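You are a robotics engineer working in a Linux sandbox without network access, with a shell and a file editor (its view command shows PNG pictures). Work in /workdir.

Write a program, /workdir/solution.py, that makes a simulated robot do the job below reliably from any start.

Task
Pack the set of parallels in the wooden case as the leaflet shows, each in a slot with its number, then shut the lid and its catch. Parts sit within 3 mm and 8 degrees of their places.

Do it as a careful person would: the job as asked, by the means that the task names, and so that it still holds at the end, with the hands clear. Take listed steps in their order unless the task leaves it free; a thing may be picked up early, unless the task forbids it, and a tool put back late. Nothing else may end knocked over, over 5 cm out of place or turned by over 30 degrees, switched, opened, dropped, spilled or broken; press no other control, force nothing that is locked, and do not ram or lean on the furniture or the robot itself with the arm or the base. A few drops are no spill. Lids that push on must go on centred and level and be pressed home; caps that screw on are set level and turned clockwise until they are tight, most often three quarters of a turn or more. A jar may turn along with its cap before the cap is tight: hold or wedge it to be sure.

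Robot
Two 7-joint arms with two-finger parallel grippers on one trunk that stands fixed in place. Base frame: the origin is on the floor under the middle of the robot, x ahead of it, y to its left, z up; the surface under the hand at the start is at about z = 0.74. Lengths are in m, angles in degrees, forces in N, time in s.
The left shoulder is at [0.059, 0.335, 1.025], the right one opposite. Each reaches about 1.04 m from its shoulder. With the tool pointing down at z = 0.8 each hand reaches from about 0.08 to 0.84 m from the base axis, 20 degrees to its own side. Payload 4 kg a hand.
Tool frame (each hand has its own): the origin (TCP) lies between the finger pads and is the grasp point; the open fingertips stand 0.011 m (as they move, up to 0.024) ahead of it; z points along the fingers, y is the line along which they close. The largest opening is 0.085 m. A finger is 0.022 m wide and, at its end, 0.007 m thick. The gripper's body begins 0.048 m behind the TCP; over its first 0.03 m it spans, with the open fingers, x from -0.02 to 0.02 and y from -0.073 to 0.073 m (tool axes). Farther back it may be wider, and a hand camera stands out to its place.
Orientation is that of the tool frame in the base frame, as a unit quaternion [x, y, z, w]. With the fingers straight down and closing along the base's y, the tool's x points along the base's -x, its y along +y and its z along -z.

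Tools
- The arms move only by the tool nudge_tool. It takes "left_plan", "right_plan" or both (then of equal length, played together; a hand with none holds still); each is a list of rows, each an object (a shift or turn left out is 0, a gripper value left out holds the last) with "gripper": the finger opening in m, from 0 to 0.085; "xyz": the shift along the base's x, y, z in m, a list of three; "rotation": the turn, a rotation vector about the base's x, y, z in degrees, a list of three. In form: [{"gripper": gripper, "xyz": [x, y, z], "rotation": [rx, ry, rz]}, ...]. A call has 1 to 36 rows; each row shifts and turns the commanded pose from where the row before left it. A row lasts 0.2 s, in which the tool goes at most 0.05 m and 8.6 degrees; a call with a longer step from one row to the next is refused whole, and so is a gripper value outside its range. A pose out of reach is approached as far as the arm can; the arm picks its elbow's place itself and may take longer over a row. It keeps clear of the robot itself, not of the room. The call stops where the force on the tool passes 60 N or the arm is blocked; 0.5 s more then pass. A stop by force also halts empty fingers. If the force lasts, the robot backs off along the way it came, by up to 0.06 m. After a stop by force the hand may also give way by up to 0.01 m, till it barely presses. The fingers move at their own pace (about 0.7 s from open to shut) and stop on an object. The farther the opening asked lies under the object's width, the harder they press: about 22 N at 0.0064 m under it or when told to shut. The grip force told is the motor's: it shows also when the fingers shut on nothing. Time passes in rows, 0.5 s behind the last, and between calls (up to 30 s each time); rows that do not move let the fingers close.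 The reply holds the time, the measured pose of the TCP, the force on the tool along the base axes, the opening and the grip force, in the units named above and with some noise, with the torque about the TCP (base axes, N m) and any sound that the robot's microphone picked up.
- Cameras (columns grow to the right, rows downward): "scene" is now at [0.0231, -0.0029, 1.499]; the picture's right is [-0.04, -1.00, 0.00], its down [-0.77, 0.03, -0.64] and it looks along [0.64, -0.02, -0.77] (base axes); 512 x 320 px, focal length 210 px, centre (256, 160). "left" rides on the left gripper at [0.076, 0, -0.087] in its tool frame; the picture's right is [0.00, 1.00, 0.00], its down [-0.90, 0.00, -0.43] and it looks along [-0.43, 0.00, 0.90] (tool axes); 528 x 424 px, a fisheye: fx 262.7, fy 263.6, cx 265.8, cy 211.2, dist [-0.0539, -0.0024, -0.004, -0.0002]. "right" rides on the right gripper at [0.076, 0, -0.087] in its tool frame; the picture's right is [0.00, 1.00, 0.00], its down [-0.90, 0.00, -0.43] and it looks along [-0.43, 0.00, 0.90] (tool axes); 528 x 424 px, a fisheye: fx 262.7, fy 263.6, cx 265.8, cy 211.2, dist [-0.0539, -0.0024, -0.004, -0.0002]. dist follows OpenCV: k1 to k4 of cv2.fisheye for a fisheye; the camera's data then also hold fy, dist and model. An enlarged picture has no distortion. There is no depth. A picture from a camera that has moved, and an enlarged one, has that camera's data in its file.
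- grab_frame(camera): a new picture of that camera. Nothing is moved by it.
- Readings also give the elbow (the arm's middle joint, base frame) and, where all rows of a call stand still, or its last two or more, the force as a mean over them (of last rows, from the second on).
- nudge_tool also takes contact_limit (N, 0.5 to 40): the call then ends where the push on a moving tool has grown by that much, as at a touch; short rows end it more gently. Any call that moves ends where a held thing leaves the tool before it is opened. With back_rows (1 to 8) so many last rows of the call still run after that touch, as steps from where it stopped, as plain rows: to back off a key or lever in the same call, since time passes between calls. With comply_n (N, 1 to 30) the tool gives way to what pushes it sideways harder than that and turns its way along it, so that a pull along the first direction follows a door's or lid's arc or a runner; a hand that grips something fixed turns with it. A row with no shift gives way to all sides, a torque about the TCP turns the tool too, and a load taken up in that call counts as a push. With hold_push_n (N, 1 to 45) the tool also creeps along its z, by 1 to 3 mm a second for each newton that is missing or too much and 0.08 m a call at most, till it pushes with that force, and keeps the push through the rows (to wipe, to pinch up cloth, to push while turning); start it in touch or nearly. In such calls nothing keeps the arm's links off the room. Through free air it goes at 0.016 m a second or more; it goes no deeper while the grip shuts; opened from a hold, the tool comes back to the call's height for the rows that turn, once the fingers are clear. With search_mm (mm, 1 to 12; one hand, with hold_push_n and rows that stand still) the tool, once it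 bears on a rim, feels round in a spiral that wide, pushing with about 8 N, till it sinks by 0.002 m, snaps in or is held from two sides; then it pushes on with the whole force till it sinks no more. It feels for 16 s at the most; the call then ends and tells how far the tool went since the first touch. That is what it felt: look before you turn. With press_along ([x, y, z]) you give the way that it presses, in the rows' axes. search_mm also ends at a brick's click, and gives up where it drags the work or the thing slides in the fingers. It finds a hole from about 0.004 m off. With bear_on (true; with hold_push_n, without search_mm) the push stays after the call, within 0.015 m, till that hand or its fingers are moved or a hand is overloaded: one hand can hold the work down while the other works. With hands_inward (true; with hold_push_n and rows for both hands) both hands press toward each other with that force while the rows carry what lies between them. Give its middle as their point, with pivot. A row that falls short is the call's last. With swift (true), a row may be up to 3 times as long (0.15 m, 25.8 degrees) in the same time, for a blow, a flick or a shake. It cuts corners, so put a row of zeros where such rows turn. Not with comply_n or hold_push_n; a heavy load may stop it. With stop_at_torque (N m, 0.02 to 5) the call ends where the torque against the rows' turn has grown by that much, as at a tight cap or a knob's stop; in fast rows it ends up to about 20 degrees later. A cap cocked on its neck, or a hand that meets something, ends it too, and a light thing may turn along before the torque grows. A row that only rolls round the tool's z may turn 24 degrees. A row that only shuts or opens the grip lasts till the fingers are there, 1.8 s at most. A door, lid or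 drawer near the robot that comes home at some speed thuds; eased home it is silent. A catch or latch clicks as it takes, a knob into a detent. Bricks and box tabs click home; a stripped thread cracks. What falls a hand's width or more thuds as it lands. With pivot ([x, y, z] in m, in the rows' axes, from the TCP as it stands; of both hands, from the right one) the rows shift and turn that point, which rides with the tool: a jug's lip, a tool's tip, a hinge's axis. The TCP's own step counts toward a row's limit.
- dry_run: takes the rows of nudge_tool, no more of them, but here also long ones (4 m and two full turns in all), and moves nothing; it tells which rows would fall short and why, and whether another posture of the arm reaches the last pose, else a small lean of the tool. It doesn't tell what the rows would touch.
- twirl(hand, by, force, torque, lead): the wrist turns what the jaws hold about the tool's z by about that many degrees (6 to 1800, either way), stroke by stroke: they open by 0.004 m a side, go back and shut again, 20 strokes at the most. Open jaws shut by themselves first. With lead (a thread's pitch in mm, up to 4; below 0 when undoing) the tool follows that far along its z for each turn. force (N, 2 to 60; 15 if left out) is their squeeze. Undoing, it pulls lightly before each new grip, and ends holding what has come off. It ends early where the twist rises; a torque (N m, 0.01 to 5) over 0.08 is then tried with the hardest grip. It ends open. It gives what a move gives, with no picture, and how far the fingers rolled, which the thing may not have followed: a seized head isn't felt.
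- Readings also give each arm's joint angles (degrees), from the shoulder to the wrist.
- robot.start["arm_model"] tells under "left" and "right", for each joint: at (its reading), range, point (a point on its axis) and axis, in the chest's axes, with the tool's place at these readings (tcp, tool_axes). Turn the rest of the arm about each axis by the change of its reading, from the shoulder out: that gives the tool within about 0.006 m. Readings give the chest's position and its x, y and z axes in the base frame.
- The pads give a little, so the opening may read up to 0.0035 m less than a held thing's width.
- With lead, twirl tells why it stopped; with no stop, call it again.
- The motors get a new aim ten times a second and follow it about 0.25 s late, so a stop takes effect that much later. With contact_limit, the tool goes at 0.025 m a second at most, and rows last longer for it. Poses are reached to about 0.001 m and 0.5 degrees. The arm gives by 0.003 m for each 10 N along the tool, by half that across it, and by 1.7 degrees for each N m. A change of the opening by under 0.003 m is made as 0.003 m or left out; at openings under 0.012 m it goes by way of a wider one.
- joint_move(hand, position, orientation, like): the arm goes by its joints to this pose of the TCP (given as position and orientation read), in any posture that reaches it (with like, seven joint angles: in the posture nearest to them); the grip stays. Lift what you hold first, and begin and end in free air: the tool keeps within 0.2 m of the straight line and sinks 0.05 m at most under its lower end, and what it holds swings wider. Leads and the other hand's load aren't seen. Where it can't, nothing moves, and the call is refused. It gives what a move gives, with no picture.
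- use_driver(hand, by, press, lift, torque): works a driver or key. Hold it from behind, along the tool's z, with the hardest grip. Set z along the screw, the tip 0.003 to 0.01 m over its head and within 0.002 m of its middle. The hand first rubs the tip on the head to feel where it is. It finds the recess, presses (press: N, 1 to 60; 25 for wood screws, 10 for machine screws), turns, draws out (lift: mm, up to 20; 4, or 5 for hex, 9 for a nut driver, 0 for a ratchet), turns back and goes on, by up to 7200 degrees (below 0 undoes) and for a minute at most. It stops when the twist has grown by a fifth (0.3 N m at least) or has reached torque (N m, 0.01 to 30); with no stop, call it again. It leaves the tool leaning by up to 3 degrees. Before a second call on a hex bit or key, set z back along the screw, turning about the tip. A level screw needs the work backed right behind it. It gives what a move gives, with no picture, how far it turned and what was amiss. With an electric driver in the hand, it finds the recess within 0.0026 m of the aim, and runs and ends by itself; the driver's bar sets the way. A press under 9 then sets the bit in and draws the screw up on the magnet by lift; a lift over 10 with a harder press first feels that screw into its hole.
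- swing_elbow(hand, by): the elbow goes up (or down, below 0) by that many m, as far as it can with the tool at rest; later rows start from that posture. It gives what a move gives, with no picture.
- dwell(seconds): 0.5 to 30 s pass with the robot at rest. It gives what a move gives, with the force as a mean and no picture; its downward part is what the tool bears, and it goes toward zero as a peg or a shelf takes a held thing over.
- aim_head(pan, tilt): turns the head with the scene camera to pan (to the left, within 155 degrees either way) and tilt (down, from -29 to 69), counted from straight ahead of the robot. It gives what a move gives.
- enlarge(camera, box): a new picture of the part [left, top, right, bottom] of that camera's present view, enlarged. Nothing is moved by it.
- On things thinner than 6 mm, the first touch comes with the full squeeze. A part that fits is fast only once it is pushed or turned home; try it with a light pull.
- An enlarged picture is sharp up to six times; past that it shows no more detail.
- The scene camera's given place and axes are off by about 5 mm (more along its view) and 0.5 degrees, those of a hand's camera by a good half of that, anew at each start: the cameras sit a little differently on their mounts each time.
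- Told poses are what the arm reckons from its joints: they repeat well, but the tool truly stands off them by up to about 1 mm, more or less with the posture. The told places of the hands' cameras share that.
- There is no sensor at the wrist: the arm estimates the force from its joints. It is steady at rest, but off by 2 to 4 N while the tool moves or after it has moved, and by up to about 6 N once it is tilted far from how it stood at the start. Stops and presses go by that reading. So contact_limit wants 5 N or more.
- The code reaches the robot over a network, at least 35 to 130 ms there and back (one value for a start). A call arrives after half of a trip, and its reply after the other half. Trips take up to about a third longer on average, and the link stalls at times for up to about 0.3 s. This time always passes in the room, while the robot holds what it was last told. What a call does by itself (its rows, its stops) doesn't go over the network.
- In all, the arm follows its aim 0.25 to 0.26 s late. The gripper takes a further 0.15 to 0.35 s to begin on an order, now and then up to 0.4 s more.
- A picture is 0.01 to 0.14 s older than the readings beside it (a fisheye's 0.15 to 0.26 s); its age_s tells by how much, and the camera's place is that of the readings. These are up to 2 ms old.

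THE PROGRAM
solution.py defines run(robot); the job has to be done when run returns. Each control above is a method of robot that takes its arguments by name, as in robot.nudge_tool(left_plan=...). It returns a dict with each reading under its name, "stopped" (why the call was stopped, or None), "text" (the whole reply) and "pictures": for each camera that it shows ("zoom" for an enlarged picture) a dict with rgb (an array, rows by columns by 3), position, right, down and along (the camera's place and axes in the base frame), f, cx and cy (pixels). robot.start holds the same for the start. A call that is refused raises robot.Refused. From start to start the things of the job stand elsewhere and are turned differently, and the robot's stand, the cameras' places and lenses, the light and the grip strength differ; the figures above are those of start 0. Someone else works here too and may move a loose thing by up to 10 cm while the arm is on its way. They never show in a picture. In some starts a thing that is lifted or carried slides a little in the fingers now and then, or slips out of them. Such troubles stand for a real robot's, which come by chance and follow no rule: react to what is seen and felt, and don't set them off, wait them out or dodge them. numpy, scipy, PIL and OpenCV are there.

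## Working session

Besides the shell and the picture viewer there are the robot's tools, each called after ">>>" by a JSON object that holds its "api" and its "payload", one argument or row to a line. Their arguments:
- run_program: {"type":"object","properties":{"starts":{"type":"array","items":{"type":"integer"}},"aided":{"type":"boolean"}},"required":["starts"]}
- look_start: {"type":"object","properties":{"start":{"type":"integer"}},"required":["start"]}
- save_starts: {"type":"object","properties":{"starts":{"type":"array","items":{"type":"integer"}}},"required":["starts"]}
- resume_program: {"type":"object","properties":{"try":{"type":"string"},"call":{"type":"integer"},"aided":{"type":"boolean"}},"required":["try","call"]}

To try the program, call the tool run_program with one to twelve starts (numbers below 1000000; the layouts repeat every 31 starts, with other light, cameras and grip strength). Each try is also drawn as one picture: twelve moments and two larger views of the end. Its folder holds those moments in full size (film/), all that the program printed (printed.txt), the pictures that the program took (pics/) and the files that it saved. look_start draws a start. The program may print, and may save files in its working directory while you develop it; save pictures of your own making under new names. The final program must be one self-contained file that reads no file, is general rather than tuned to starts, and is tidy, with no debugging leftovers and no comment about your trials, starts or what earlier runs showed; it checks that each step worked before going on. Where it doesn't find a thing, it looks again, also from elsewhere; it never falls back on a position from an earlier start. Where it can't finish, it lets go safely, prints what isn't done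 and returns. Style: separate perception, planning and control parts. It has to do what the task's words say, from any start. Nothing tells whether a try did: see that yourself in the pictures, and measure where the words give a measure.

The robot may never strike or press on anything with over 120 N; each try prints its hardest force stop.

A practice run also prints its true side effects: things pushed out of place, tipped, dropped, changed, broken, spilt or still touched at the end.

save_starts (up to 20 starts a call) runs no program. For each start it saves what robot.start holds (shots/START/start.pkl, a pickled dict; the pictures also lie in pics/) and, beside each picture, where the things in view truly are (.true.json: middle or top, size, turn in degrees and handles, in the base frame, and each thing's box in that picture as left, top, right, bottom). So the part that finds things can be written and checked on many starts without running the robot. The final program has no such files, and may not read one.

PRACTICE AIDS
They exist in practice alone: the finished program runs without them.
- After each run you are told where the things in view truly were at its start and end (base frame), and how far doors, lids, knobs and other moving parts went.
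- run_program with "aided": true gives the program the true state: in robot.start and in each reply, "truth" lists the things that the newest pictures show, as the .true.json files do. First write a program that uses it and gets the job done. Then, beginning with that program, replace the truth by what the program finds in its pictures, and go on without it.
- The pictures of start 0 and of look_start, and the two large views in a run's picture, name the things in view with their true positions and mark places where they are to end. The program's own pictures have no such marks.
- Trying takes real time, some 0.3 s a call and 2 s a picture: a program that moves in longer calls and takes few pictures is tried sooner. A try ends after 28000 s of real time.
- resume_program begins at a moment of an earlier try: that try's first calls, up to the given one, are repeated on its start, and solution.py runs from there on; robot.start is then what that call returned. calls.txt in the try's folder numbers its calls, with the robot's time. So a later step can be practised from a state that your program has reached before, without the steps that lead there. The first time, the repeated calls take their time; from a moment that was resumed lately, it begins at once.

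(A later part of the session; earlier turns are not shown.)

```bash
        frame = find_part(views, kind, point, self.bench.screens()) if len(views) == 2 else None
        if frame is not None:
            self.bench.parts.append(Part(kind, frame))
        return frame is not None


E
python3 - <<'E'
p='/workdir/src/00_head.py'; s=open(p).read()
s=s.replace('''    """A step did not work."""
''','''    """A step did not work."""


class Lost(Trouble):
    """A part is no longer where it was known to be."""

    def __init__(self, kind, point, how):
        super().__init__(f'the {kind.name} {how}')
        self.kind, self.point = kind, point
''')
open(p,'w').write(s)
p='/workdir/src/22_plan_moves.py'; s=open(p).read()
s=s.replace('''    top: Box
    fixtures: list
''','''    top: Box
    racks: list
    fixtures: list
''')
s=s.replace('''    def boxes(self, without''','''    def screens(self, without=None):
        """What may hide a part from a camera."""
        return self.lid_boxes() + [part.box().grown(MM) for part in self.parts if part is not without]

    def boxes(self, without''')
s=s.replace('''# ---- taking and placing''','''def lay_out(views, case):
    """The bench with its racks and leaflet, from wide pictures; the first two may be from anywhere."""
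    lid = Box.spanning(lid_frame(case, LID_OPEN), [-CASE_HALF[0], -LID_LENGTH - HASP_LENGTH, 0],
                       [CASE_HALF[0], 0, LID_DEPTH])
    maps = [BenchMap(view, [box.grown(4 * MM) for box in (case_box(case), lid)]) for view in views]
    low, high = np.percentile(np.vstack([m.top() for m in maps[2:]]), [0.2, 99.8], axis=0)
    top, racks = Box.spanning(Frame(np.zeros(3)), np.r_[low, 0], np.r_[high, 2]), []
    for _, rack in sorted((found for m in maps for found in m.racks()), key=lambda found: -found[0]):
        if all(np.linalg.norm(rack.p - other.p) > 0.1 for other in racks):
            racks.append(rack)
    feet = [foot for foot in (m.leaflet(top) for m in maps[2:]) if foot is not None]
    leaflets = [leaflet_box(*max(feet, key=lambda foot: foot[1][1] - foot[0][1]))] if feet else []
    log('LAY', low, high, [r.p for r in racks], feet[:1], case.p, case.yaw / DEG)
    return Bench(top, racks, [rack_box(rack) for rack in racks] + leaflets, case)


# ---- taking and placing''')
open(p,'w').write(s)
p='/workdir/src/20_plan.py'; s=open(p).read()
i=s.index('def eyes_over'); j=s.index('def vantages')
s=s[:i]+'''def eyes_over(point, height):
    """Places for a camera about straight over a point, each with a cost."""
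    return eyes_around(point, height, [np.zeros(3)]) + [
        (eye, cost + 0.08) for eye, cost in eyes_around(point, height, slant=0.25)]


def eyes_around(point, height, sides=None, slant=0.42):
    """Places for a camera that looks down on a point at a slant from some sides."""
    sides = [heading(a * DEG) for a in range(0, 360, 60)] if sides is None else sides
    return [(point + more * height * (UP + slant * side), 0.4 * (more - 1))
            for side in sides for more in (1, 1.3, 1.7)]


'''+s[j:]
open(p,'w').write(s)
E
sed -i 's/b=Bench(top,\[rack_box/b=Bench(top,racks,[rack_box/' dev/sim.py
cat > src/50_pack.py <<'E'
def way_in(kind, goal):
    """The frames by which a part enters its seat: over it, one bottom corner in, and level."""
    corner = np.array([kind.size[0] / 2, 0.0, -kind.height])

    def stage(inset, depth, rise):
        tilted = Frame(np.zeros(3)).turned([0.0, rise * MM / kind.size[0], 0.0], corner)
        return goal @ tilted.shifted([-inset * MM, 0.0, RECESS_DEPTH - depth * MM])

    if kind.is_round:
        return [stage(0, depth, 0) for depth in (-2.5, 2, 3, 3.5)]
    return [stage(4, -2.5, 7.5), stage(4, 3.5, 7.5), stage(-1.2, 3.5, 7.5), stage(-1.2, 3.5, 0)]


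class Packer(Scout):
    """Brings the parts into the case."""

    def grasp(self, arm, move):
        """Looks at a part closely, and takes it between the fingers."""
        bench, part, grip, kind = self.bench, move.part, move.grip, move.part.kind
        above = (move.start @ grip.tool).shifted(LIFT * UP)
        arm.travel(arm.reach.pose(above), bench.boxes(), grip.opening, rest=2)
        bench.parts.remove(part)
        view = arm.zoom(kind.box(move.start).grown(9 * MM).points())
        frame, clear = fit_part([view], kind, move.start, leeway(2, 1.5, 0.3, 0, 0.1, 1), bench.screens())
        log('TAKE', kind.name, arm.hand, show(move.start.inverse() @ frame), round(clear, 2), 'cost', round(move.cost, 2))
        if clear < 0.3:
            raise Lost(kind, move.start.p, 'is not where it was')
        frame.p[2] = move.start.p[2]
        tool = frame @ grip.tool
        reached = arm.steer([tool.shifted(18 * MM * UP), tool], contact_limit=12, rest=1)
        held = grip.tool.inverse()
        held = held.shifted(((arm.tool.inverse() @ frame).p - held.p) * [1, 0, 1])
        if not (reached and arm.pinch(grip.width)):
            arm.release(grip.opening)
            arm.shift(LIFT * UP)
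            raise Lost(kind, frame.p, 'did not come between the fingers')
        arm.load = Part(kind, held)

    def measure_case(self, arm, points, screens=()):
        """Looks at the case around some points; the view, and whether the case was there."""
        bench, middle = self.bench, points.mean(axis=0)
        ahead = (2 * middle + arm.tool(CAMERA_PLACE)) / 3
        marks = ARROWS[np.argsort(np.linalg.norm((bench.case(ARROWS) - ahead)[:, :2], axis=1))[:9]]
        view = arm.zoom(np.vstack([points, bench.case(marks + 8 * MM * unit(marks - marks.mean(axis=0)))]))
        case = refine_case(view, bench.case, middle, bench.screens() + list(screens))
        log('  case', show(case and bench.case.inverse() @ case))
        if case is not None:
            bench.place_case(case)
        return view, case is not None

    def watch(self, arm):
        """Measures the held part and the case under it; the part's frame in the tool's."""
        kind, frame = arm.load.kind, arm.tool @ arm.load.frame
        box = kind.box(frame).grown(2 * MM)
        view, found = self.measure_case(arm, box.grown(4 * MM).points(), [box])
        return arm.tool.inverse() @ fit_held(view, kind, frame), found

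    def insert(self, arm, held, goal):
        """Lowers the held part into its seat, and tells whether it went all the way."""
        over, dipped, *rest = [stage @ held.inverse() for stage in way_in(arm.load.kind, goal)]
        for tools, limit in (([over], 12), ([over], 12), ([dipped], 12), (rest, 25)):
            free = arm.steer(tools, 0.02, rest=1, contact_limit=limit)
            log('  stage', free, show(held.inverse() @ tools[-1].inverse() @ arm.tool @ held), arm.read('wrist_force'))
            if not free:
                return False
        arm.shift(-7.5 * MM * UP, 0.02, rest=1, contact_limit=15)
        log('  seat', show(goal.inverse() @ arm.tool @ held), arm.read('wrist_force'))
        return goal.local(arm.tool(held.p))[2] < 1.8 * MM

    def deliver(self, arm, seat):
        """Puts the held part into one of its seats, and looks whether it sits there."""
        bench, kind, sure = self.bench, arm.load.kind, False
        grip = Grip(arm.load.frame.inverse(), arm.opening, 0.0)
        for tries_left in (3, 2, 1, 0):
            cost, goal = placings(arm.reach, bench, arm.load, bench.case @ kind.seat(seat), [grip])[0]
            if np.isinf(cost):
                raise Trouble(f'the place of the {kind.name} is out of reach')
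            place, door = bench.case.inverse() @ goal, goal.shifted(door_shift(bench.case, goal))
            arm.travel(arm.reach.pose(door @ grip.tool), bench.boxes(), rest=2)
            held, found = self.watch(arm)
            if not (found or sure):
                self.find_case_again(arm)
                sure = True
                continue
            arm.steer([(bench.case @ place).shifted(HOVER * UP) @ held.inverse()], rest=2, contact_limit=12)
            held, _ = self.watch(arm)
            if self.insert(arm, held, bench.case @ place):
                break
            arm.shift(HOVER * UP)
        else:
            raise Trouble(f'the {kind.name} does not go into its place')
        arm.shift(1.5 * MM * UP)
        arm.release(grip.opening)
        arm.shift(HOVER * UP)
        bench.parts.append(Part(kind, bench.case @ kind.seat(seat), seat))
        self.inspect(arm, bench.parts[-1])

    def inspect(self, arm, part):
        """Makes sure, by a look from the side, that a packed part sits in its seat."""
        bench, kind = self.bench, part.kind
        points, across = part.box().grown(6 * MM).points(), part.frame.R[:, 1]
        eyes = eyes_around(part.frame.p, 0.15, [across, -across])
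        for pose in itertools.islice(vantages(arm.reach, arm.aim, points, eyes, arm.balls(), bench.boxes(),
                                              bench.lid_boxes()), 1):
            arm.travel(pose, bench.boxes(), rest=2)
            view, _ = self.measure_case(arm, points)
            if is_seated(view, kind, part.frame, bench.screens(without=part)):
                return
        bench.parts.remove(part)
        raise Lost(kind, part.frame.p, 'does not sit in its place')

    def pack_one(self, kind):
        moves = plan_moves(self.reaches, self.bench, kind)
        if not moves:
            raise Trouble(f'the {kind.name} is out of reach')
        move = min(moves, key=lambda move: np.linalg.norm(self.arms[self.reaches.index(move.reach)].aim[:2] - self.bench.case.p[:2]))
        arm = self.arm_of(move.reach)
        self.grasp(arm, move)
        arm.shift(LIFT * UP)
        self.deliver(arm, move.seat)


E
sed -i 's/^HOVER, DOOR = 18 \* MM, 55 \* MM .*/LIFT = 27 * MM                      # how far over a loose part the fingers wait and lift it\n&/' src/22_plan_moves.py
cat > dev/log.py <<'E'

import pickle, time
np.set_printoptions(precision=4, suppress=True, linewidth=200, legacy='1.25')
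LOG = {'file': open('log.txt', 'w', buffering=1), 'n': -2, 'time': 0.0}


def show(frame):
    if frame is None: return None
    return np.r_[frame.p / MM, Rotation.from_matrix(frame.R).as_rotvec(degrees=True)].round(1).tolist()


def log(*words, picture=None, arm=None, reply=None, plan=None, **_):
    if plan is not None and LOG.get('plans'): words = ('plan', plan)
    if reply is not None:
        LOG['time'] = reply['time_s']
        heard = [l for l in reply['text'].split('\n') if 'heard' in l]
        stop = reply['stopped'] and 'changed by as much' not in reply['stopped']
        if stop or heard or 'out of reach' in reply['text']:
            words = ('!!', arm.hand, reply['stopped'], heard, 'out of reach' in reply['text'] and 'OUT OF REACH', arm.read('joint angles'))
    if picture is not None:
        LOG['n'] += 1
        meta = {k: v for k, v in picture.items() if k != 'rgb'}
        job = LOG.get('job'); b = job and job.bench
        state = b and dict(case=(b.case.p, b.case.R), top=(b.top.frame.p, b.top.half), racks=[(r.p, r.R) for r in b.racks], lid=b.lid,
                           parts=[(p.kind.name, p.frame.p, p.frame.R, p.seat) for p in b.parts])
        load = arm.load and (arm.load.kind.name, arm.load.frame.p, arm.load.frame.R)
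        if LOG['n'] > 0:
            pickle.dump((meta, arm.hand, (arm.tool.p, arm.tool.R), (arm.mount.p, arm.mount.R), arm.tint, arm.opening, state, load), open(f'v{LOG["n"]:03d}.pkl', 'wb'))
    if words:
        print(f'{LOG["time"]:6.1f} v{LOG["n"]:03d}', *words, file=LOG['file'])
E
python3 - <<'E'
p='/workdir/dev/lib.py'; s=open(p).read()
s=s.replace("meta,hand,tool,mount,tint=pickle.load(open(f'/workdir/runs/{run}/v{n:03d}.pkl','rb')); tool=Frame(*tool)","meta,hand,tool,mount,tint,*more=pickle.load(open(f'/workdir/runs/{run}/v{n:03d}.pkl','rb')); tool=Frame(*tool)")
s=s.replace("    return View(p,Frame(*mount),tint),tool\n",'''    v=View(p,Frame(*mount),tint,finger_boxes(tool,more[0] if more else 0.085)); v.bench=v.load=None
    if more and more[1]:
        d=more[1]; racks=[Frame(*r) for r in d['racks']]
        v.bench=Bench(Box(Frame(d['top'][0]),d['top'][1]),racks,[rack_box(r) for r in racks],Frame(*d['case']),[Part(KINDS[k],Frame(p,R),s) for k,p,R,s in d['parts']],d['lid'])
    if more and more[2]: v.load=Part(KINDS[more[2][0]],Frame(*more[2][1:]))
    return v,tool
KINDS={k.name:k for k in (STONE,BOTTLE,*PARALLELS.values())}
''')
open(p,'w').write(s)
E
cat > /tmp/t16.py <<'E'
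exec(open('/tmp/t2.py').read())
for run in RUNS[int(sys.argv[1])::2]:
    vs=[vload(run,k)[0] for k in (1,2,3)]
    for v in vs: v.tint=bench_tint(v.rgb)
    b=lay_out(vs[:2]+vs,find_case(vs[2]))
    for kind in (STONE,BOTTLE):
        print(run[-2:],len(b.racks),kind.name[4:6],[[(*(p[:2]*100).round().astype(int).tolist(),round(a*1e6)) for p,a in sightings(v,kind,b.top,b.screens())] for v in vs])
E
export OMP_NUM_THREADS=1; (python3 /tmp/t16.py 0 >/tmp/o0 2>&1 & python3 /tmp/t16.py 1 >/tmp/o1 2>&1; wait); cat /tmp/o0 /tmp/o1 | cut -c1-220
```

```text
t0 1 to [[(87, -17, 1174)], [(86, -17, 878)], [(88, -17, 749), (57, 39, 108)]]
t0 1 bo [[(57, 38, 160), (85, 41, 61), (86, 45, 74), (105, 47, 214)], [(61, 13, 74)], [(106, 29, 191), (57, 40, 216), (106, 45, 189)]]
13 2 to [[], [(48, -38, 814)], [(48, -37, 1346), (47, 9, 90)]]
13 2 bo [[(100, 22, 164), (101, 37, 106)], [], [(47, 9, 209), (99, 39, 137), (101, 46, 94)]]
23 2 to [[(78, -32, 772)], [], [(78, -32, 810)]]
23 2 bo [[(100, 21, 122), (101, 36, 92), (44, 37, 203), (81, 47, 58), (82, 51, 61)], [], [(99, 38, 133), (100, 45, 110)]]
12 2 to [[(62, -33, 331), (65, -34, 108), (51, 18, 88)], [(63, -34, 760)], [(63, -34, 1366)]]
12 2 bo [[(81, 48, 58), (82, 52, 58)], [], [(100, 39, 178)]]
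36 2 to [[], [(61, -29, 509), (49, 33, 126)], [(61, -30, 1123)]]
36 2 bo [[(49, 29, 196), (86, 49, 50)], [(49, 34, 76)], [(105, 39, 83)]]
40 2 to [[], [(82, -29, 963), (58, 52, 223)], [(83, -28, 1080), (58, 52, 380)]]
40 2 bo [[(100, 15, 94), (82, 44, 52), (83, 48, 61), (58, 51, 214)], [], [(99, 32, 166), (100, 48, 146)]]
43 2 to [[(65, -34, 101), (62, -33, 378), (50, 18, 94)], [(63, -34, 706)], [(63, -33, 1346)]]
43 2 bo [[(51, 19, 137), (81, 48, 63), (82, 52, 72)], [], [(100, 39, 106)]]
46 2 to [[(46, -20, 817)], [(45, -21, 922), (48, 50, 155)], [(45, -19, 484), (48, 47, 180)]]
46 2 bo [[(46, -21, 209), (96, 19, 178), (98, 24, 207), (96, 34, 169), (98, 40, 209), (48, 47, 230), (78, 50, 61), (95, 54, 284), (77, 56, 52)], [], [(94, 35, 162), (96, 43, 205), (48, 49, 173), (94, 51, 140)]]
51 2 to [[], [(60, -14, 904), (54, 38, 122)], [(54, 37, 144)]]
51 2 bo [[(101, 13, 112), (53, 36, 137), (82, 42, 70), (83, 46, 63), (100, 48, 146)], [(54, 39, 176)], [(100, 29, 169), (53, 38, 187), (100, 45, 176)]]
12 2 to [[(62, -33, 331), (65, -34, 108), (51, 18, 88)], [(63, -34, 760)], [(63, -34, 1366)]]
12 2 bo [[(81, 48, 58), (82, 52, 58)], [], [(100, 39, 178)]]
16 2 to [[(54, -33, 468)], [(57, -33, 162)], [(54, -33, 1222), (55, 45, 126)]]
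16 2 bo [[(100, 21, 108), (55, 44, 148)], [], [(98, 38, 144), (55, 46, 194)]]
t7 2 to [[(70, -35, 538)], [(70, -36, 878)], [(70, -35, 920), (68, 42, 148)]]
t7 2 bo [[(99, 17, 182), (100, 32, 104), (68, 41, 169), (81, 45, 58), (82, 49, 54), (100, 52, 133)], [], [(98, 33, 153), (100, 40, 101), (68, 43, 160), (99, 49, 86)]]
34 2 to [[(52, -35, 218), (50, -34, 342)], [(50, -33, 983)], [(51, -34, 1177)]]
34 2 bo [[(82, 50, 58), (83, 54, 72)], [], [(99, 41, 146)]]
37 2 to [[(65, -36, 333)], [(65, -37, 401)], [(65, -36, 693)]]
37 2 bo [[(100, 21, 144), (100, 36, 74), (44, 45, 236)], [], [(98, 37, 146), (100, 44, 97)]]
41 2 to [[], [(51, -34, 1024), (46, 18, 144)], [(52, -35, 976)]]
41 2 bo [[(99, 11, 171), (101, 16, 194), (99, 26, 173), (101, 32, 214), (80, 45, 56), (98, 47, 297)], [(61, 8, 81), (45, 20, 173)], [(96, 29, 166), (98, 36, 162), (96, 45, 130)]]
45 2 to [[(67, -36, 1010), (49, 43, 97)], [(67, -37, 794), (50, 45, 153)], [(67, -37, 1352), (49, 44, 140)]]
45 2 bo [[(49, 43, 184), (82, 47, 63), (83, 51, 74)], [], [(100, 36, 126), (49, 45, 194)]]
49 2 to [[], [(63, -41, 950), (46, 13, 115)], [(64, -42, 1042), (46, 11, 81)]]
49 2 bo [[(82, 41, 63), (83, 45, 61)], [], [(45, 11, 207), (100, 28, 130), (100, 44, 81)]]
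```

```bash
cd /workdir; ls; wc -l src/*
```

```text
__pycache__
dev
pics
runs
shots
solution.py
src
start0
  227 src/00_head.py
  287 src/10_see.py
  204 src/12_see_parts.py
  215 src/20_plan.py
  203 src/22_plan_moves.py
   92 src/24_plan_case.py
  145 src/30_arm.py
  147 src/40_survey.py
  122 src/50_pack.py
 1642 total
```

```bash
cd /workdir; cat src/00_head.py src/10_see.py
```

```text
"""Packs a set of parallels into its wooden case, then shuts the lid and its catch.

The order is the leaflet's: oilstone and oil bottle, then the parallels from the tallest
pair (at the hinge) to the lowest, then the lid, then the catch.

The file has four parts: what is known of the things, perception, planning and control.
Lengths are in metres and angles in radians, but for the rows sent to the robot.
"""
import heapq
import itertools
from dataclasses import dataclass, field, replace
from functools import cached_property

import cv2
import numpy as np
from scipy.optimize import least_squares, linear_sum_assignment
from scipy.spatial.transform import Rotation

MM = 0.001
DEG = np.pi / 180
UP = np.array([0.0, 0.0, 1.0])


class Trouble(Exception):
    """A step did not work."""


class Lost(Trouble):
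    """A part is no longer where it was known to be."""

    def __init__(self, kind, point, how):
        super().__init__(f'the {kind.name} {how}')
        self.kind, self.point = kind, point


# ======================================================================================
# The things and the robot
# ======================================================================================
TABLE_Z = 0.74

# The case's frame: origin in the middle of the insert's top, x along the slots, y to the hinge.
CASE_HALF, INSERT_HALF = np.array([137.3, 97.3]) * MM, np.array([124.6, 89.7]) * MM
CASE_HEIGHT = 28 * MM
INSERT_Z = TABLE_Z + CASE_HEIGHT
RECESS_DEPTH = 8 * MM
SLOT_X, SLOT_PITCH, SLOT_LENGTH, SLOT_WIDTH = 73.9 * MM, 22 * MM, 101.5 * MM, 4.8 * MM
SIZES = (46, 42, 38, 34, 30, 26, 22, 18)                # the slots' numbers, from the hinge on
SLOT_Y = {size: (3.5 - row) * SLOT_PITCH for row, size in enumerate(SIZES)}
POCKET_Y, POCKET_SIZE = -27.9 * MM, (17.7 * MM, 72.2 * MM)
HOLE_Y, HOLE_RADIUS = 52 * MM, 11.8 * MM
ARROW_SIZE = (6.4 * MM, 7.0 * MM)                       # the triangles beside each number
ARROWS = np.array([[side * SLOT_X + end * 21 * MM, y - 9 * MM, 0.0]
                   for side in (-1, 1) for end in (-1, 1) for y in SLOT_Y.values()])
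HINGE = np.array([0.0, 99.0, 0.3]) * MM
LID_OPEN, LID_LENGTH, LID_DEPTH, LID_WALL = 100 * DEG, 196.5 * MM, 48 * MM, 7.5 * MM
HASP_PIVOT = np.array([198.7, 18.0]) * MM               # along the lid, and up from its rim
HASP_LENGTH, HASP_WIDTH, HASP_OPEN = 38 * MM, 26 * MM, 80 * DEG

RACK_SIZE, RACK_FLOOR_Z = np.array([264.0, 70.0, 15.0]) * MM, TABLE_Z + 7 * MM
LEAFLET_HEIGHT, LEAFLET_LEAN = 0.305, 30 * DEG
CAP_HEIGHT, BOTTLE_SHOULDER = 14 * MM, 17 * MM          # both down from the oil bottle's top

UPPER_ARM, FOREARM, WRIST_TO_TCP = 0.4208, 0.3143, 0.3095
FINGER_WIDTH, FULL_OPENING = 22 * MM, 85 * MM
CAMERA_PLACE = np.array([0.0763, 0.0, -0.0866])         # in the tool's frame
CAMERA_AXES = np.array([[0.0, -0.9026, -0.4305], [1.0, 0.0, 0.0], [0.0, -0.4305, 0.9026]])


def unit(v):
    return v / np.linalg.norm(v, axis=-1, keepdims=True)


def wrap(angle, period=2 * np.pi):
    return (angle + period / 2) % period - period / 2


def turn(vector):
    """The rotation matrix of a rotation vector, or of several."""
    return Rotation.from_rotvec(vector).as_matrix()


def azimuth(v):
    return np.arctan2(v[..., 1], v[..., 0])


def heading(angle):
    return np.array([np.cos(angle), np.sin(angle), 0.0])


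@dataclass
class Frame:
    """A rigid frame: its origin, and its axes as columns."""
    p: np.ndarray
    R: np.ndarray = field(default_factory=lambda: np.eye(3))

    @staticmethod
    def level(x, y, z, yaw=0.0):
        return Frame(np.array([x, y, z], float), turn(yaw * UP))

    @property
    def yaw(self):
        return azimuth(self.R[:, 0])

    def __call__(self, points):
        return self.p + np.asarray(points) @ self.R.T

    def local(self, points):
        return (np.asarray(points) - self.p) @ self.R

    def __matmul__(self, other):
        return Frame(self(other.p), self.R @ other.R)

    def inverse(self):
        return Frame(-self.p @ self.R, self.R.T)

    def shifted(self, by):
        return Frame(self.p + by, self.R)

    def turned(self, vector, about):
        spin = turn(vector)
        return Frame(about + spin @ (self.p - about), spin @ self.R)


@dataclass
class Box:
    frame: Frame
    half: np.ndarray

    @staticmethod
    def spanning(frame, low, high):
        low, high = np.array(low, float), np.array(high, float)
        return Box(frame @ Frame((low + high) / 2), (high - low) / 2)

    def grown(self, by):
        return Box(self.frame, self.half + by)

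    def distance(self, points):
        d = np.abs(self.frame.local(points)) - self.half
        return np.linalg.norm(np.maximum(d, 0), axis=-1) + np.minimum(d.max(axis=-1), 0)

    def hides(self, eye, points):
        """Whether the sight line from the eye to each point runs through the box."""
        start, way = self.frame.local(eye), (points - eye) @ self.frame.R + 1e-12
        low, high = np.sort([(-self.half - start) / way, (self.half - start) / way], axis=0)
        return np.maximum(low.max(axis=-1), 0) < np.minimum(high.min(axis=-1), 1)

    def points(self, step=np.inf):
        """Its corners, or points all through it."""
        ticks = [np.linspace(-h, h, int(2 * h / step) + 2) for h in self.half]
        return self.frame(np.array(list(itertools.product(*ticks))))


@dataclass(frozen=True)
class Kind:
    """A kind of part. Its frame has the origin in the middle of its top, and x along it."""
    name: str
    size: tuple             # length, width and height
    top: tuple              # length and width of the top face
    seats: tuple            # x, y and turn of its places in the case
    colours: tuple
    is_round: bool = False

    @property
    def height(self):
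        return self.size[2]

    def box(self, frame):
        return Box(frame @ Frame(-self.height / 2 * UP), np.array(self.size) / 2)

    def seat(self, k):
        x, y, yaw = self.seats[k]
        return Frame.level(x, y, self.height - RECESS_DEPTH, yaw)


STONE = Kind('oilstone', (70 * MM, 16 * MM, 20 * MM), (70 * MM, 16 * MM),
             ((0, POCKET_Y, np.pi / 2),), ('stone',))
BOTTLE = Kind('oil bottle', (22 * MM, 22 * MM, 42.5 * MM), (12.4 * MM, 12.4 * MM),
              ((0, HOLE_Y, 0),), ('cap', 'oil'), is_round=True)
PARALLELS = {size: Kind(f'{size} mm parallel', (100 * MM, 4 * MM, size * MM), (100 * MM, 4 * MM),
                        ((-SLOT_X, y, 0), (SLOT_X, y, 0)), ('steel',))
             for size, y in SLOT_Y.items()}

# How much redder and bluer than the green bench top things are, as logarithms.
HUES = {'bench': (0.0, 0.0), 'insert': (0.12, 0.13), 'steel': (0.24, 0.08), 'rack': (-0.05, 0.5),
        'wood': (0.48, -0.25), 'stone': (0.85, -0.28), 'cap': (0.8, 0.03), 'oil': (0.68, -0.58)}


@dataclass(eq=False)
class Part:
    kind: Kind
    frame: Frame
    seat: int = None        # which of its kind's seats it is packed in

    def box(self):
        return self.kind.box(self.frame)


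def case_box(case):
    return Box.spanning(case, np.r_[-CASE_HALF, -CASE_HEIGHT], np.r_[CASE_HALF, 0])


def lid_frame(case, angle):
    """The lid opened by `angle`: origin on the hinge, axes like the case's when it is shut."""
    return case @ Frame(HINGE, turn([-angle, 0.0, 0.0]))


def hasp_frame(case, lid, angle):
    """The hasp raised by `angle` from the lid's front: origin on its pivot, -y along it."""
    pivot = np.array([0.0, -HASP_PIVOT[0], HASP_PIVOT[1]])
    return lid_frame(case, lid) @ Frame(pivot, turn([np.pi / 2 - angle, 0.0, 0.0]))


def tip_reach(opening):
    """How far the fingertips stand ahead of the TCP; they swing back as the fingers open."""
    link, out = 57.2 * MM, opening / 2 - 5 * MM
    return 24 * MM - 0.93 * (link - np.sqrt(link ** 2 - out ** 2))


def finger_boxes(tool, opening):
    """The two fingers, the links behind them and the palm."""
    gap, tip = opening / 2 / MM + 0.3, tip_reach(opening) / MM
    spans = np.array([[[-12, gap, tip - 40], [12, gap + 14, tip + 1]],
                      [[-20, gap, -80], [20, gap + 40, tip - 40]],
                      [[-20, 0, -80], [20, 40, -46]]]) * MM
    return [Box.spanning(tool @ Frame.level(0, 0, 0, side), *span) for side in (0, np.pi) for span in spans]


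# ======================================================================================
# Perception
# ======================================================================================
def hues(rgb):
    """How red and how blue colours are against their green."""
    rgb = np.log(np.asarray(rgb, np.float32) + 12)
    return rgb[..., [0, 2]] - rgb[..., 1:2]


def bench_tint(rgb):
    """The hue of the green bench top in a camera; all other hues are told from it."""
    hue = hues(cv2.blur(rgb, (3, 3))).reshape(-1, 2)
    tint = np.median(hue[(hue[:, 0] < -0.15) & (hue[:, 1] < 0)], axis=0)
    for _ in range(3):
        tint = np.median(hue[np.linalg.norm(hue - tint, axis=1) < 0.07], axis=0)
    return tint


class View:
    """One picture with its camera, which sits off its told place by the frame `mount`."""

    def __init__(self, picture, mount=None, tint=None, fingers=()):
        self.rgb = picture['rgb']
        axes = np.array([picture['right'], picture['down'], picture['along']]).T
        self.told = Frame(np.array(picture['position']), Rotation.from_matrix(axes).as_matrix())
        self.camera = self.told if mount is None else self.told @ mount
        self.focal = np.array([picture['f'], picture.get('fy', picture['f'])])
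        self.centre = np.array([picture['cx'], picture['cy']]) - 0.5
        self.lens = picture['dist'] if picture.get('model') == 'fisheye' else None
        self.tint, self.fingers = tint, list(fingers)

    def pixels(self, seen):
        """The pixels of points given in the camera's frame."""
        if self.lens is None:
            return self.centre + self.focal * seen[..., :2] / np.maximum(seen[..., 2:], 1e-4)
        off = np.linalg.norm(seen[..., :2], axis=-1, keepdims=True) + 1e-9
        angle = np.minimum(np.arctan2(off, seen[..., 2:]), 1.4)
        bent = angle * np.polyval(np.r_[self.lens[::-1], 1.0], angle ** 2)
        return self.centre + self.focal * bent * seen[..., :2] / off

    def project(self, points):
        return self.pixels(self.camera.local(points))

    def at_height(self, points, z):
        """Where the sight lines to the points pass at a height."""
        sight = points - self.camera.p
        return self.camera.p + sight * (z - self.camera.p[2]) / sight[..., 2:]

    def shows(self, points, screens=(), border=2):
        """Whether points lie in the picture, hidden neither by the fingers nor by the screens."""
        pixels, size = self.project(points), np.array(self.rgb.shape[1::-1])
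        shown = np.all((pixels > border) & (pixels < size - 1 - border), axis=-1)
        for box in self.fingers + list(screens):
            shown &= ~box.hides(self.camera.p, points)
        return shown

    def sample(self, image, points):
        """An image of this view at a two-dimensional array of points; zero outside it."""
        return cv2.remap(image, self.project(points).astype(np.float32), None, cv2.INTER_LINEAR)

    def colours(self, points):
        return self.sample(self.rgb.astype(np.float32), points)

    @cached_property
    def nearest_hues(self):
        rgb = cv2.GaussianBlur(self.rgb.astype(np.float32), (0, 0), 1.0)
        misses = np.linalg.norm(hues(rgb)[:, :, None] - self.tint - list(HUES.values()), axis=-1)
        return np.where(rgb.max(axis=-1) > 35, misses.argmin(axis=-1), -1)

    def mask(self, colours):
        """An image that is 1 where the picture has one of the named colours."""
        return np.float32(np.isin(self.nearest_hues, [list(HUES).index(name) for name in colours]))

    @cached_property
    def slopes(self):
        """The products xx, xy and yy of how the colours change along x and y of the picture."""
        rgb = cv2.GaussianBlur(np.log(self.rgb.astype(np.float32) + 25), (0, 0), 1.1)
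        y, x = np.gradient(rgb, axis=(0, 1))
        return np.dstack([(a * b).mean(axis=-1) for a, b in ((x, x), (x, y), (y, y))])

    def edges(self, points, along):
        """How clearly, from 0 to 1, an edge runs through the points in the given directions."""
        u, v = np.moveaxis(unit(self.project(points + MM * along) - self.project(points) + 1e-9), -1, 0)
        xx, xy, yy = np.moveaxis(self.sample(self.slopes, points), -1, 0)
        astray = np.clip(u * u * xx + 2 * u * v * xy + v * v * yy, 0, xx + yy)
        slope = np.maximum(np.sqrt(xx + yy - astray) - np.sqrt(astray), 0)
        return slope / (slope + 0.06)


class Patch:
    """A rectangle in a frame's xy plane, as a grid on which pictures are laid flat."""

    def __init__(self, frame, half, step):
        self.frame, self.step = frame, step
        self.count = np.round(np.array(half) / step).astype(int)
        x, y = np.meshgrid(*[np.arange(-n, n + 1) * step for n in self.count])
        self.xy = np.stack([x, y], axis=-1)
        self.points = frame(np.stack([x, y, 0 * x], axis=-1))

    def point(self, column, row):
        return self.frame(np.r_[(np.array([column, row]) - self.count) * self.step, 0.0])


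def brightness(rgb):
    return np.log(rgb.mean(axis=-1) + 12.0).astype(np.float32)


def peak(scores):
    """The height of a score map's peak, and its column and row to a fraction of a cell."""
    row, column = np.unravel_index(np.argmax(scores), scores.shape)
    place = []
    for line, k in ((scores[row], column), (scores[:, column], row)):
        inner = 0 < k < len(line) - 1
        bend = 2 * line[k] - line[k - 1] - line[k + 1] if inner else 0.0
        place.append(k + (0.5 * (line[k + 1] - line[k - 1]) / bend if bend > 0 else 0.0))
    return scores[row, column], place


def spread(mask, cells):
    return cv2.dilate(mask.astype(np.uint8), np.ones((2 * cells + 1,) * 2, np.uint8)) > 0


# ---- fitting outlines -----------------------------------------------------------------
# An outline is an array of [point, direction of the edge there], in a thing's own frame.
def trace(lines, count):
    """The outline along some straight lines, each given by its two ends."""
    start, end = np.array(lines, float).swapaxes(0, 1)
    along = unit(end - start)
    points = np.linspace(start + MM * along, end - MM * along, count, axis=1)
    return np.stack(np.broadcast_arrays(points, along[:, None]), axis=2).reshape(-1, 2, 3)


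def sides(corners):
    return list(zip(corners, np.roll(corners, 1, axis=0)))


def rectangle(x, y):
    return np.array([[x, y, 0], [-x, y, 0], [-x, -y, 0], [x, -y, 0]])


def climb(score, size):
    """The best of a few numbers between -3 and 3, by differential evolution from zero."""
    random = np.random.default_rng(0)
    xs = np.clip(random.normal(0, 1.3, (1500, size)), -3, 3) * (random.random((1500, size)) < 0.6)
    scores = score(xs)
    for step in 0.4 * 0.78 ** np.arange(18):
        best = np.argsort(-scores)[:40]
        a, b, c = xs[random.choice(best, (3, 350))]
        young = np.where(random.random(a.shape) < 0.7, a, b) + random.random((350, 1)) ** 2 * (b - c)
        young = np.clip(young + random.normal(0, step, a.shape) * (random.random(a.shape) < 0.5), -3, 3)
        xs, scores = np.vstack([xs[best], young]), np.r_[scores[best], score(young)]
    return xs[np.argmax(scores)]


def fit_outline(views, outlines, frame, freedom, screens=()):
    """The frame near the given one that lays the outlines on the pictures' edges.

    `freedom` says how far it is likely off: three shifts and three turns in its own axes.
    Also returned is how clearly each point of the outlines then shows.
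    """
    outlines = [o[view.shows(frame(o[:, 0]), screens)] for view, o in zip(views, outlines)]
    if min(len(o) for o in outlines) < 8:
        return frame, np.zeros(1)

    def support(xs):
        origins = frame(xs[:, None, :3] * freedom[:3])
        axes = (frame.R @ turn(xs[:, 3:] * freedom[3:])).transpose(0, 2, 1)
        return np.hstack([view.edges(origins + o[:, 0] @ axes, o[:, 1] @ axes)
                          for view, o in zip(views, outlines)])

    x = climb(lambda xs: support(xs).mean(axis=1) - 0.015 * np.log1p(xs ** 2).sum(axis=1), 6)
    fitted = frame @ Frame(x[:3] * freedom[:3], turn(x[3:] * freedom[3:]))
    log(fit=(outlines, fitted, support(x[None])[0]))
    return fitted, support(x[None])[0]


def leeway(x, y, z, roll, pitch, yaw):
    """A freedom for a fit, from millimetres and degrees."""
    return np.array([x * MM, y * MM, z * MM, roll * DEG, pitch * DEG, yaw * DEG])


# ---- the case -------------------------------------------------------------------------
def case_patterns(step):
    """The open case from above: the shades of its insert, and where it is of wood."""
    fine = Patch(Frame(np.zeros(3)), (CASE_HALF + 10 * MM) // step * step, step / 4)
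    x, y = np.abs(fine.xy[..., 0]), fine.xy[..., 1]
    shade = np.ones(x.shape, np.float32)
    for slot_y in SLOT_Y.values():
        shade[(np.abs(x - SLOT_X) < 24 * MM) & (np.abs(y - slot_y + 8.3 * MM) < 2.8 * MM)] = 0.8
        shade[(np.abs(x - SLOT_X) < SLOT_LENGTH / 2) & (np.abs(y - slot_y) < SLOT_WIDTH / 2)] = 0
    shade[(x < POCKET_SIZE[0] / 2) & (np.abs(y - POCKET_Y) < POCKET_SIZE[1] / 2)] = 0
    shade[np.hypot(x, y - HOLE_Y) < HOLE_RADIUS] = 0
    wood = (x < CASE_HALF[0]) & (y > -CASE_HALF[1]) & (np.abs(fine.xy) > INSERT_HALF).any(axis=-1)
    return [cv2.GaussianBlur(np.float32(pattern), (0, 0), 2.5)[::4, ::4] for pattern in (shade, wood)]


def match_case(view, around, half, yaws, step):
    """The best place for the open case near a frame, and how well it fits (up to 1)."""
    shade, wood = case_patterns(step)
    inner = (slice(int(20 * MM / step), -int(20 * MM / step)),) * 2
    patch = Patch(around, (half, half), step)
    rgb = view.colours(patch.points)
    light, warmth = brightness(rgb), np.log((rgb[..., 0] + 12) / (rgb[..., 2] + 12))
    flat = np.dstack([np.clip(light - cv2.GaussianBlur(light, (0, 0), 20 * MM / step), -0.6, 0.3),
                      np.clip(warmth - view.tint[0] + view.tint[1], 0.4, 0.8)]).astype(np.float32)
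    noise = np.random.default_rng(0).normal(0, 0.01, flat.shape).astype(np.float32)
    middle, best = tuple(patch.count.astype(float)), (-1.0, None)
    for yaw in yaws:
        turned = noise + cv2.warpAffine(flat, cv2.getRotationMatrix2D(middle, yaw / DEG, 1),
                                        light.shape, borderValue=(0.0, 0.4))
        score, place = peak(cv2.matchTemplate(turned[inner][..., 0], shade[inner], cv2.TM_CCOEFF_NORMED)
                            + cv2.matchTemplate(turned[..., 1], wood, cv2.TM_CCOEFF_NORMED))
        if score / 2 > best[0]:
            shift = (np.array(place) + np.array(wood.shape[::-1]) // 2 - patch.count) * step
            best = score / 2, around @ Frame.level(0, 0, 0, yaw) @ Frame(np.r_[shift, 0.0])
    return best


def find_case(view):
    """The open case anywhere on the bench, or None."""
    bench = Frame.level(0.65, 0.0, INSERT_Z)
    _, rough = match_case(view, bench, 0.47, np.arange(0, 360, 3) * DEG, 3 * MM)
    yaws = [side + k * DEG for side in (0, np.pi) for k in range(-3, 4)]
    score, case = match_case(view, rough, 0.2, yaws, 1.5 * MM)
    return case if score > 0.4 else None


def case_outline():
    """The printed triangles, with two points on each side, and the border of the insert."""
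    width, height = ARROW_SIZE
    arrow = np.array([[-width / 2, -height / 3, 0], [width / 2, -height / 3, 0], [0, 2 * height / 3, 0]])
    return np.vstack([trace(sides(place + arrow), 5).reshape(3, 5, 2, 3)[:, 1::2].reshape(-1, 2, 3)
                      for place in ARROWS] + [trace(sides(rectangle(*INSERT_HALF)), 20)])


def refine_case(view, case, near, screens):
    """The case's frame to a few tenths of a millimetre around a point of it, or None."""
    about = Frame(case.local(near) * [1, 1, 0])
    outline = case_outline() - [about.p, np.zeros(3)]
    level = Frame(np.r_[case.p[:2], INSERT_Z], case.R)
    fitted, support = fit_outline([view], [outline], level @ about, leeway(2, 2, 0.4, 0, 0, 0.6), screens)
    return fitted @ about.inverse() if np.sum(support > 0.3) >= max(20, 0.75 * len(support)) else None


def find_arrows(view, case, search):
    """Which of the insert's printed triangles show near their places, and at which pixels."""
    step, (width, height) = 0.2 * MM, ARROW_SIZE
    fine = Patch(Frame(np.zeros(3)), (4.6 * MM, 4.8 * MM), step / 4)
    rise = fine.xy[..., 1] / height + 1 / 3 + 0.1
    inside = (rise > 0) & (np.abs(fine.xy[..., 0]) < width / 2 * (1 - rise))
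    pattern = cv2.GaussianBlur(np.float32(~inside), (0, 0), 6)[::4, ::4]
    mask = np.float32(spread(inside, 16) & (rise < 0.95))[::4, ::4]
    lift = np.array([0.0, 0.1 * height, 0.0])
    found, pixels = [], []
    for k in np.flatnonzero(view.shows(case(ARROWS), border=12)):
        patch = Patch(case @ Frame(ARROWS[k] + lift), fine.count * fine.step + search, step)
        flat = view.colours(patch.points).mean(axis=-1)
        scores = cv2.matchTemplate(flat, pattern, cv2.TM_CCOEFF_NORMED, mask=mask)
        score, place = peak(np.nan_to_num(scores, nan=0.0, posinf=0.0, neginf=0.0))
        if score > 0.82 and 0 < min(place) and max(place) < len(scores) - 1:
            middle = patch.point(*(place + np.array(pattern.shape[::-1]) // 2))
            found.append(k)
            pixels.append(view.project(middle - case.R @ lift))
    return np.array(found, int), np.array(pixels).reshape(-1, 2)


def fit_mount(views, cases):
    """How a hand's camera sits off its told place, from views of the case at several turns."""
    arrows = [find_arrows(view, case, 1.5 * MM) for view, case in zip(views, cases)]
    doubt = np.concatenate([[3 * MM] * 3, [0.3 * DEG] * 3, [0.1] * 3,
                            np.tile([0.5 * MM] * 3 + [0.08 * DEG] * 3, len(views))])

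    def frames(x):
        x = x * doubt
        case = cases[0] @ Frame.level(x[6], x[7], INSERT_Z - cases[0].p[2], x[8])
        strays = [Frame(stray[:3], turn(stray[3:])) for stray in x[9:].reshape(-1, 6)]
        return Frame(x[:3], turn(x[3:6])), case, strays

    def misses(x):
        mount, case, strays = frames(x)
        seen = [view.pixels((view.told @ stray @ mount).local(case(ARROWS[found]))) - pixels
                for view, stray, (found, pixels) in zip(views, strays, arrows)]
        return np.r_[np.concatenate(seen).ravel() / 0.3, x]

    return frames(least_squares(misses, np.zeros(len(doubt))).x)[:2]
```

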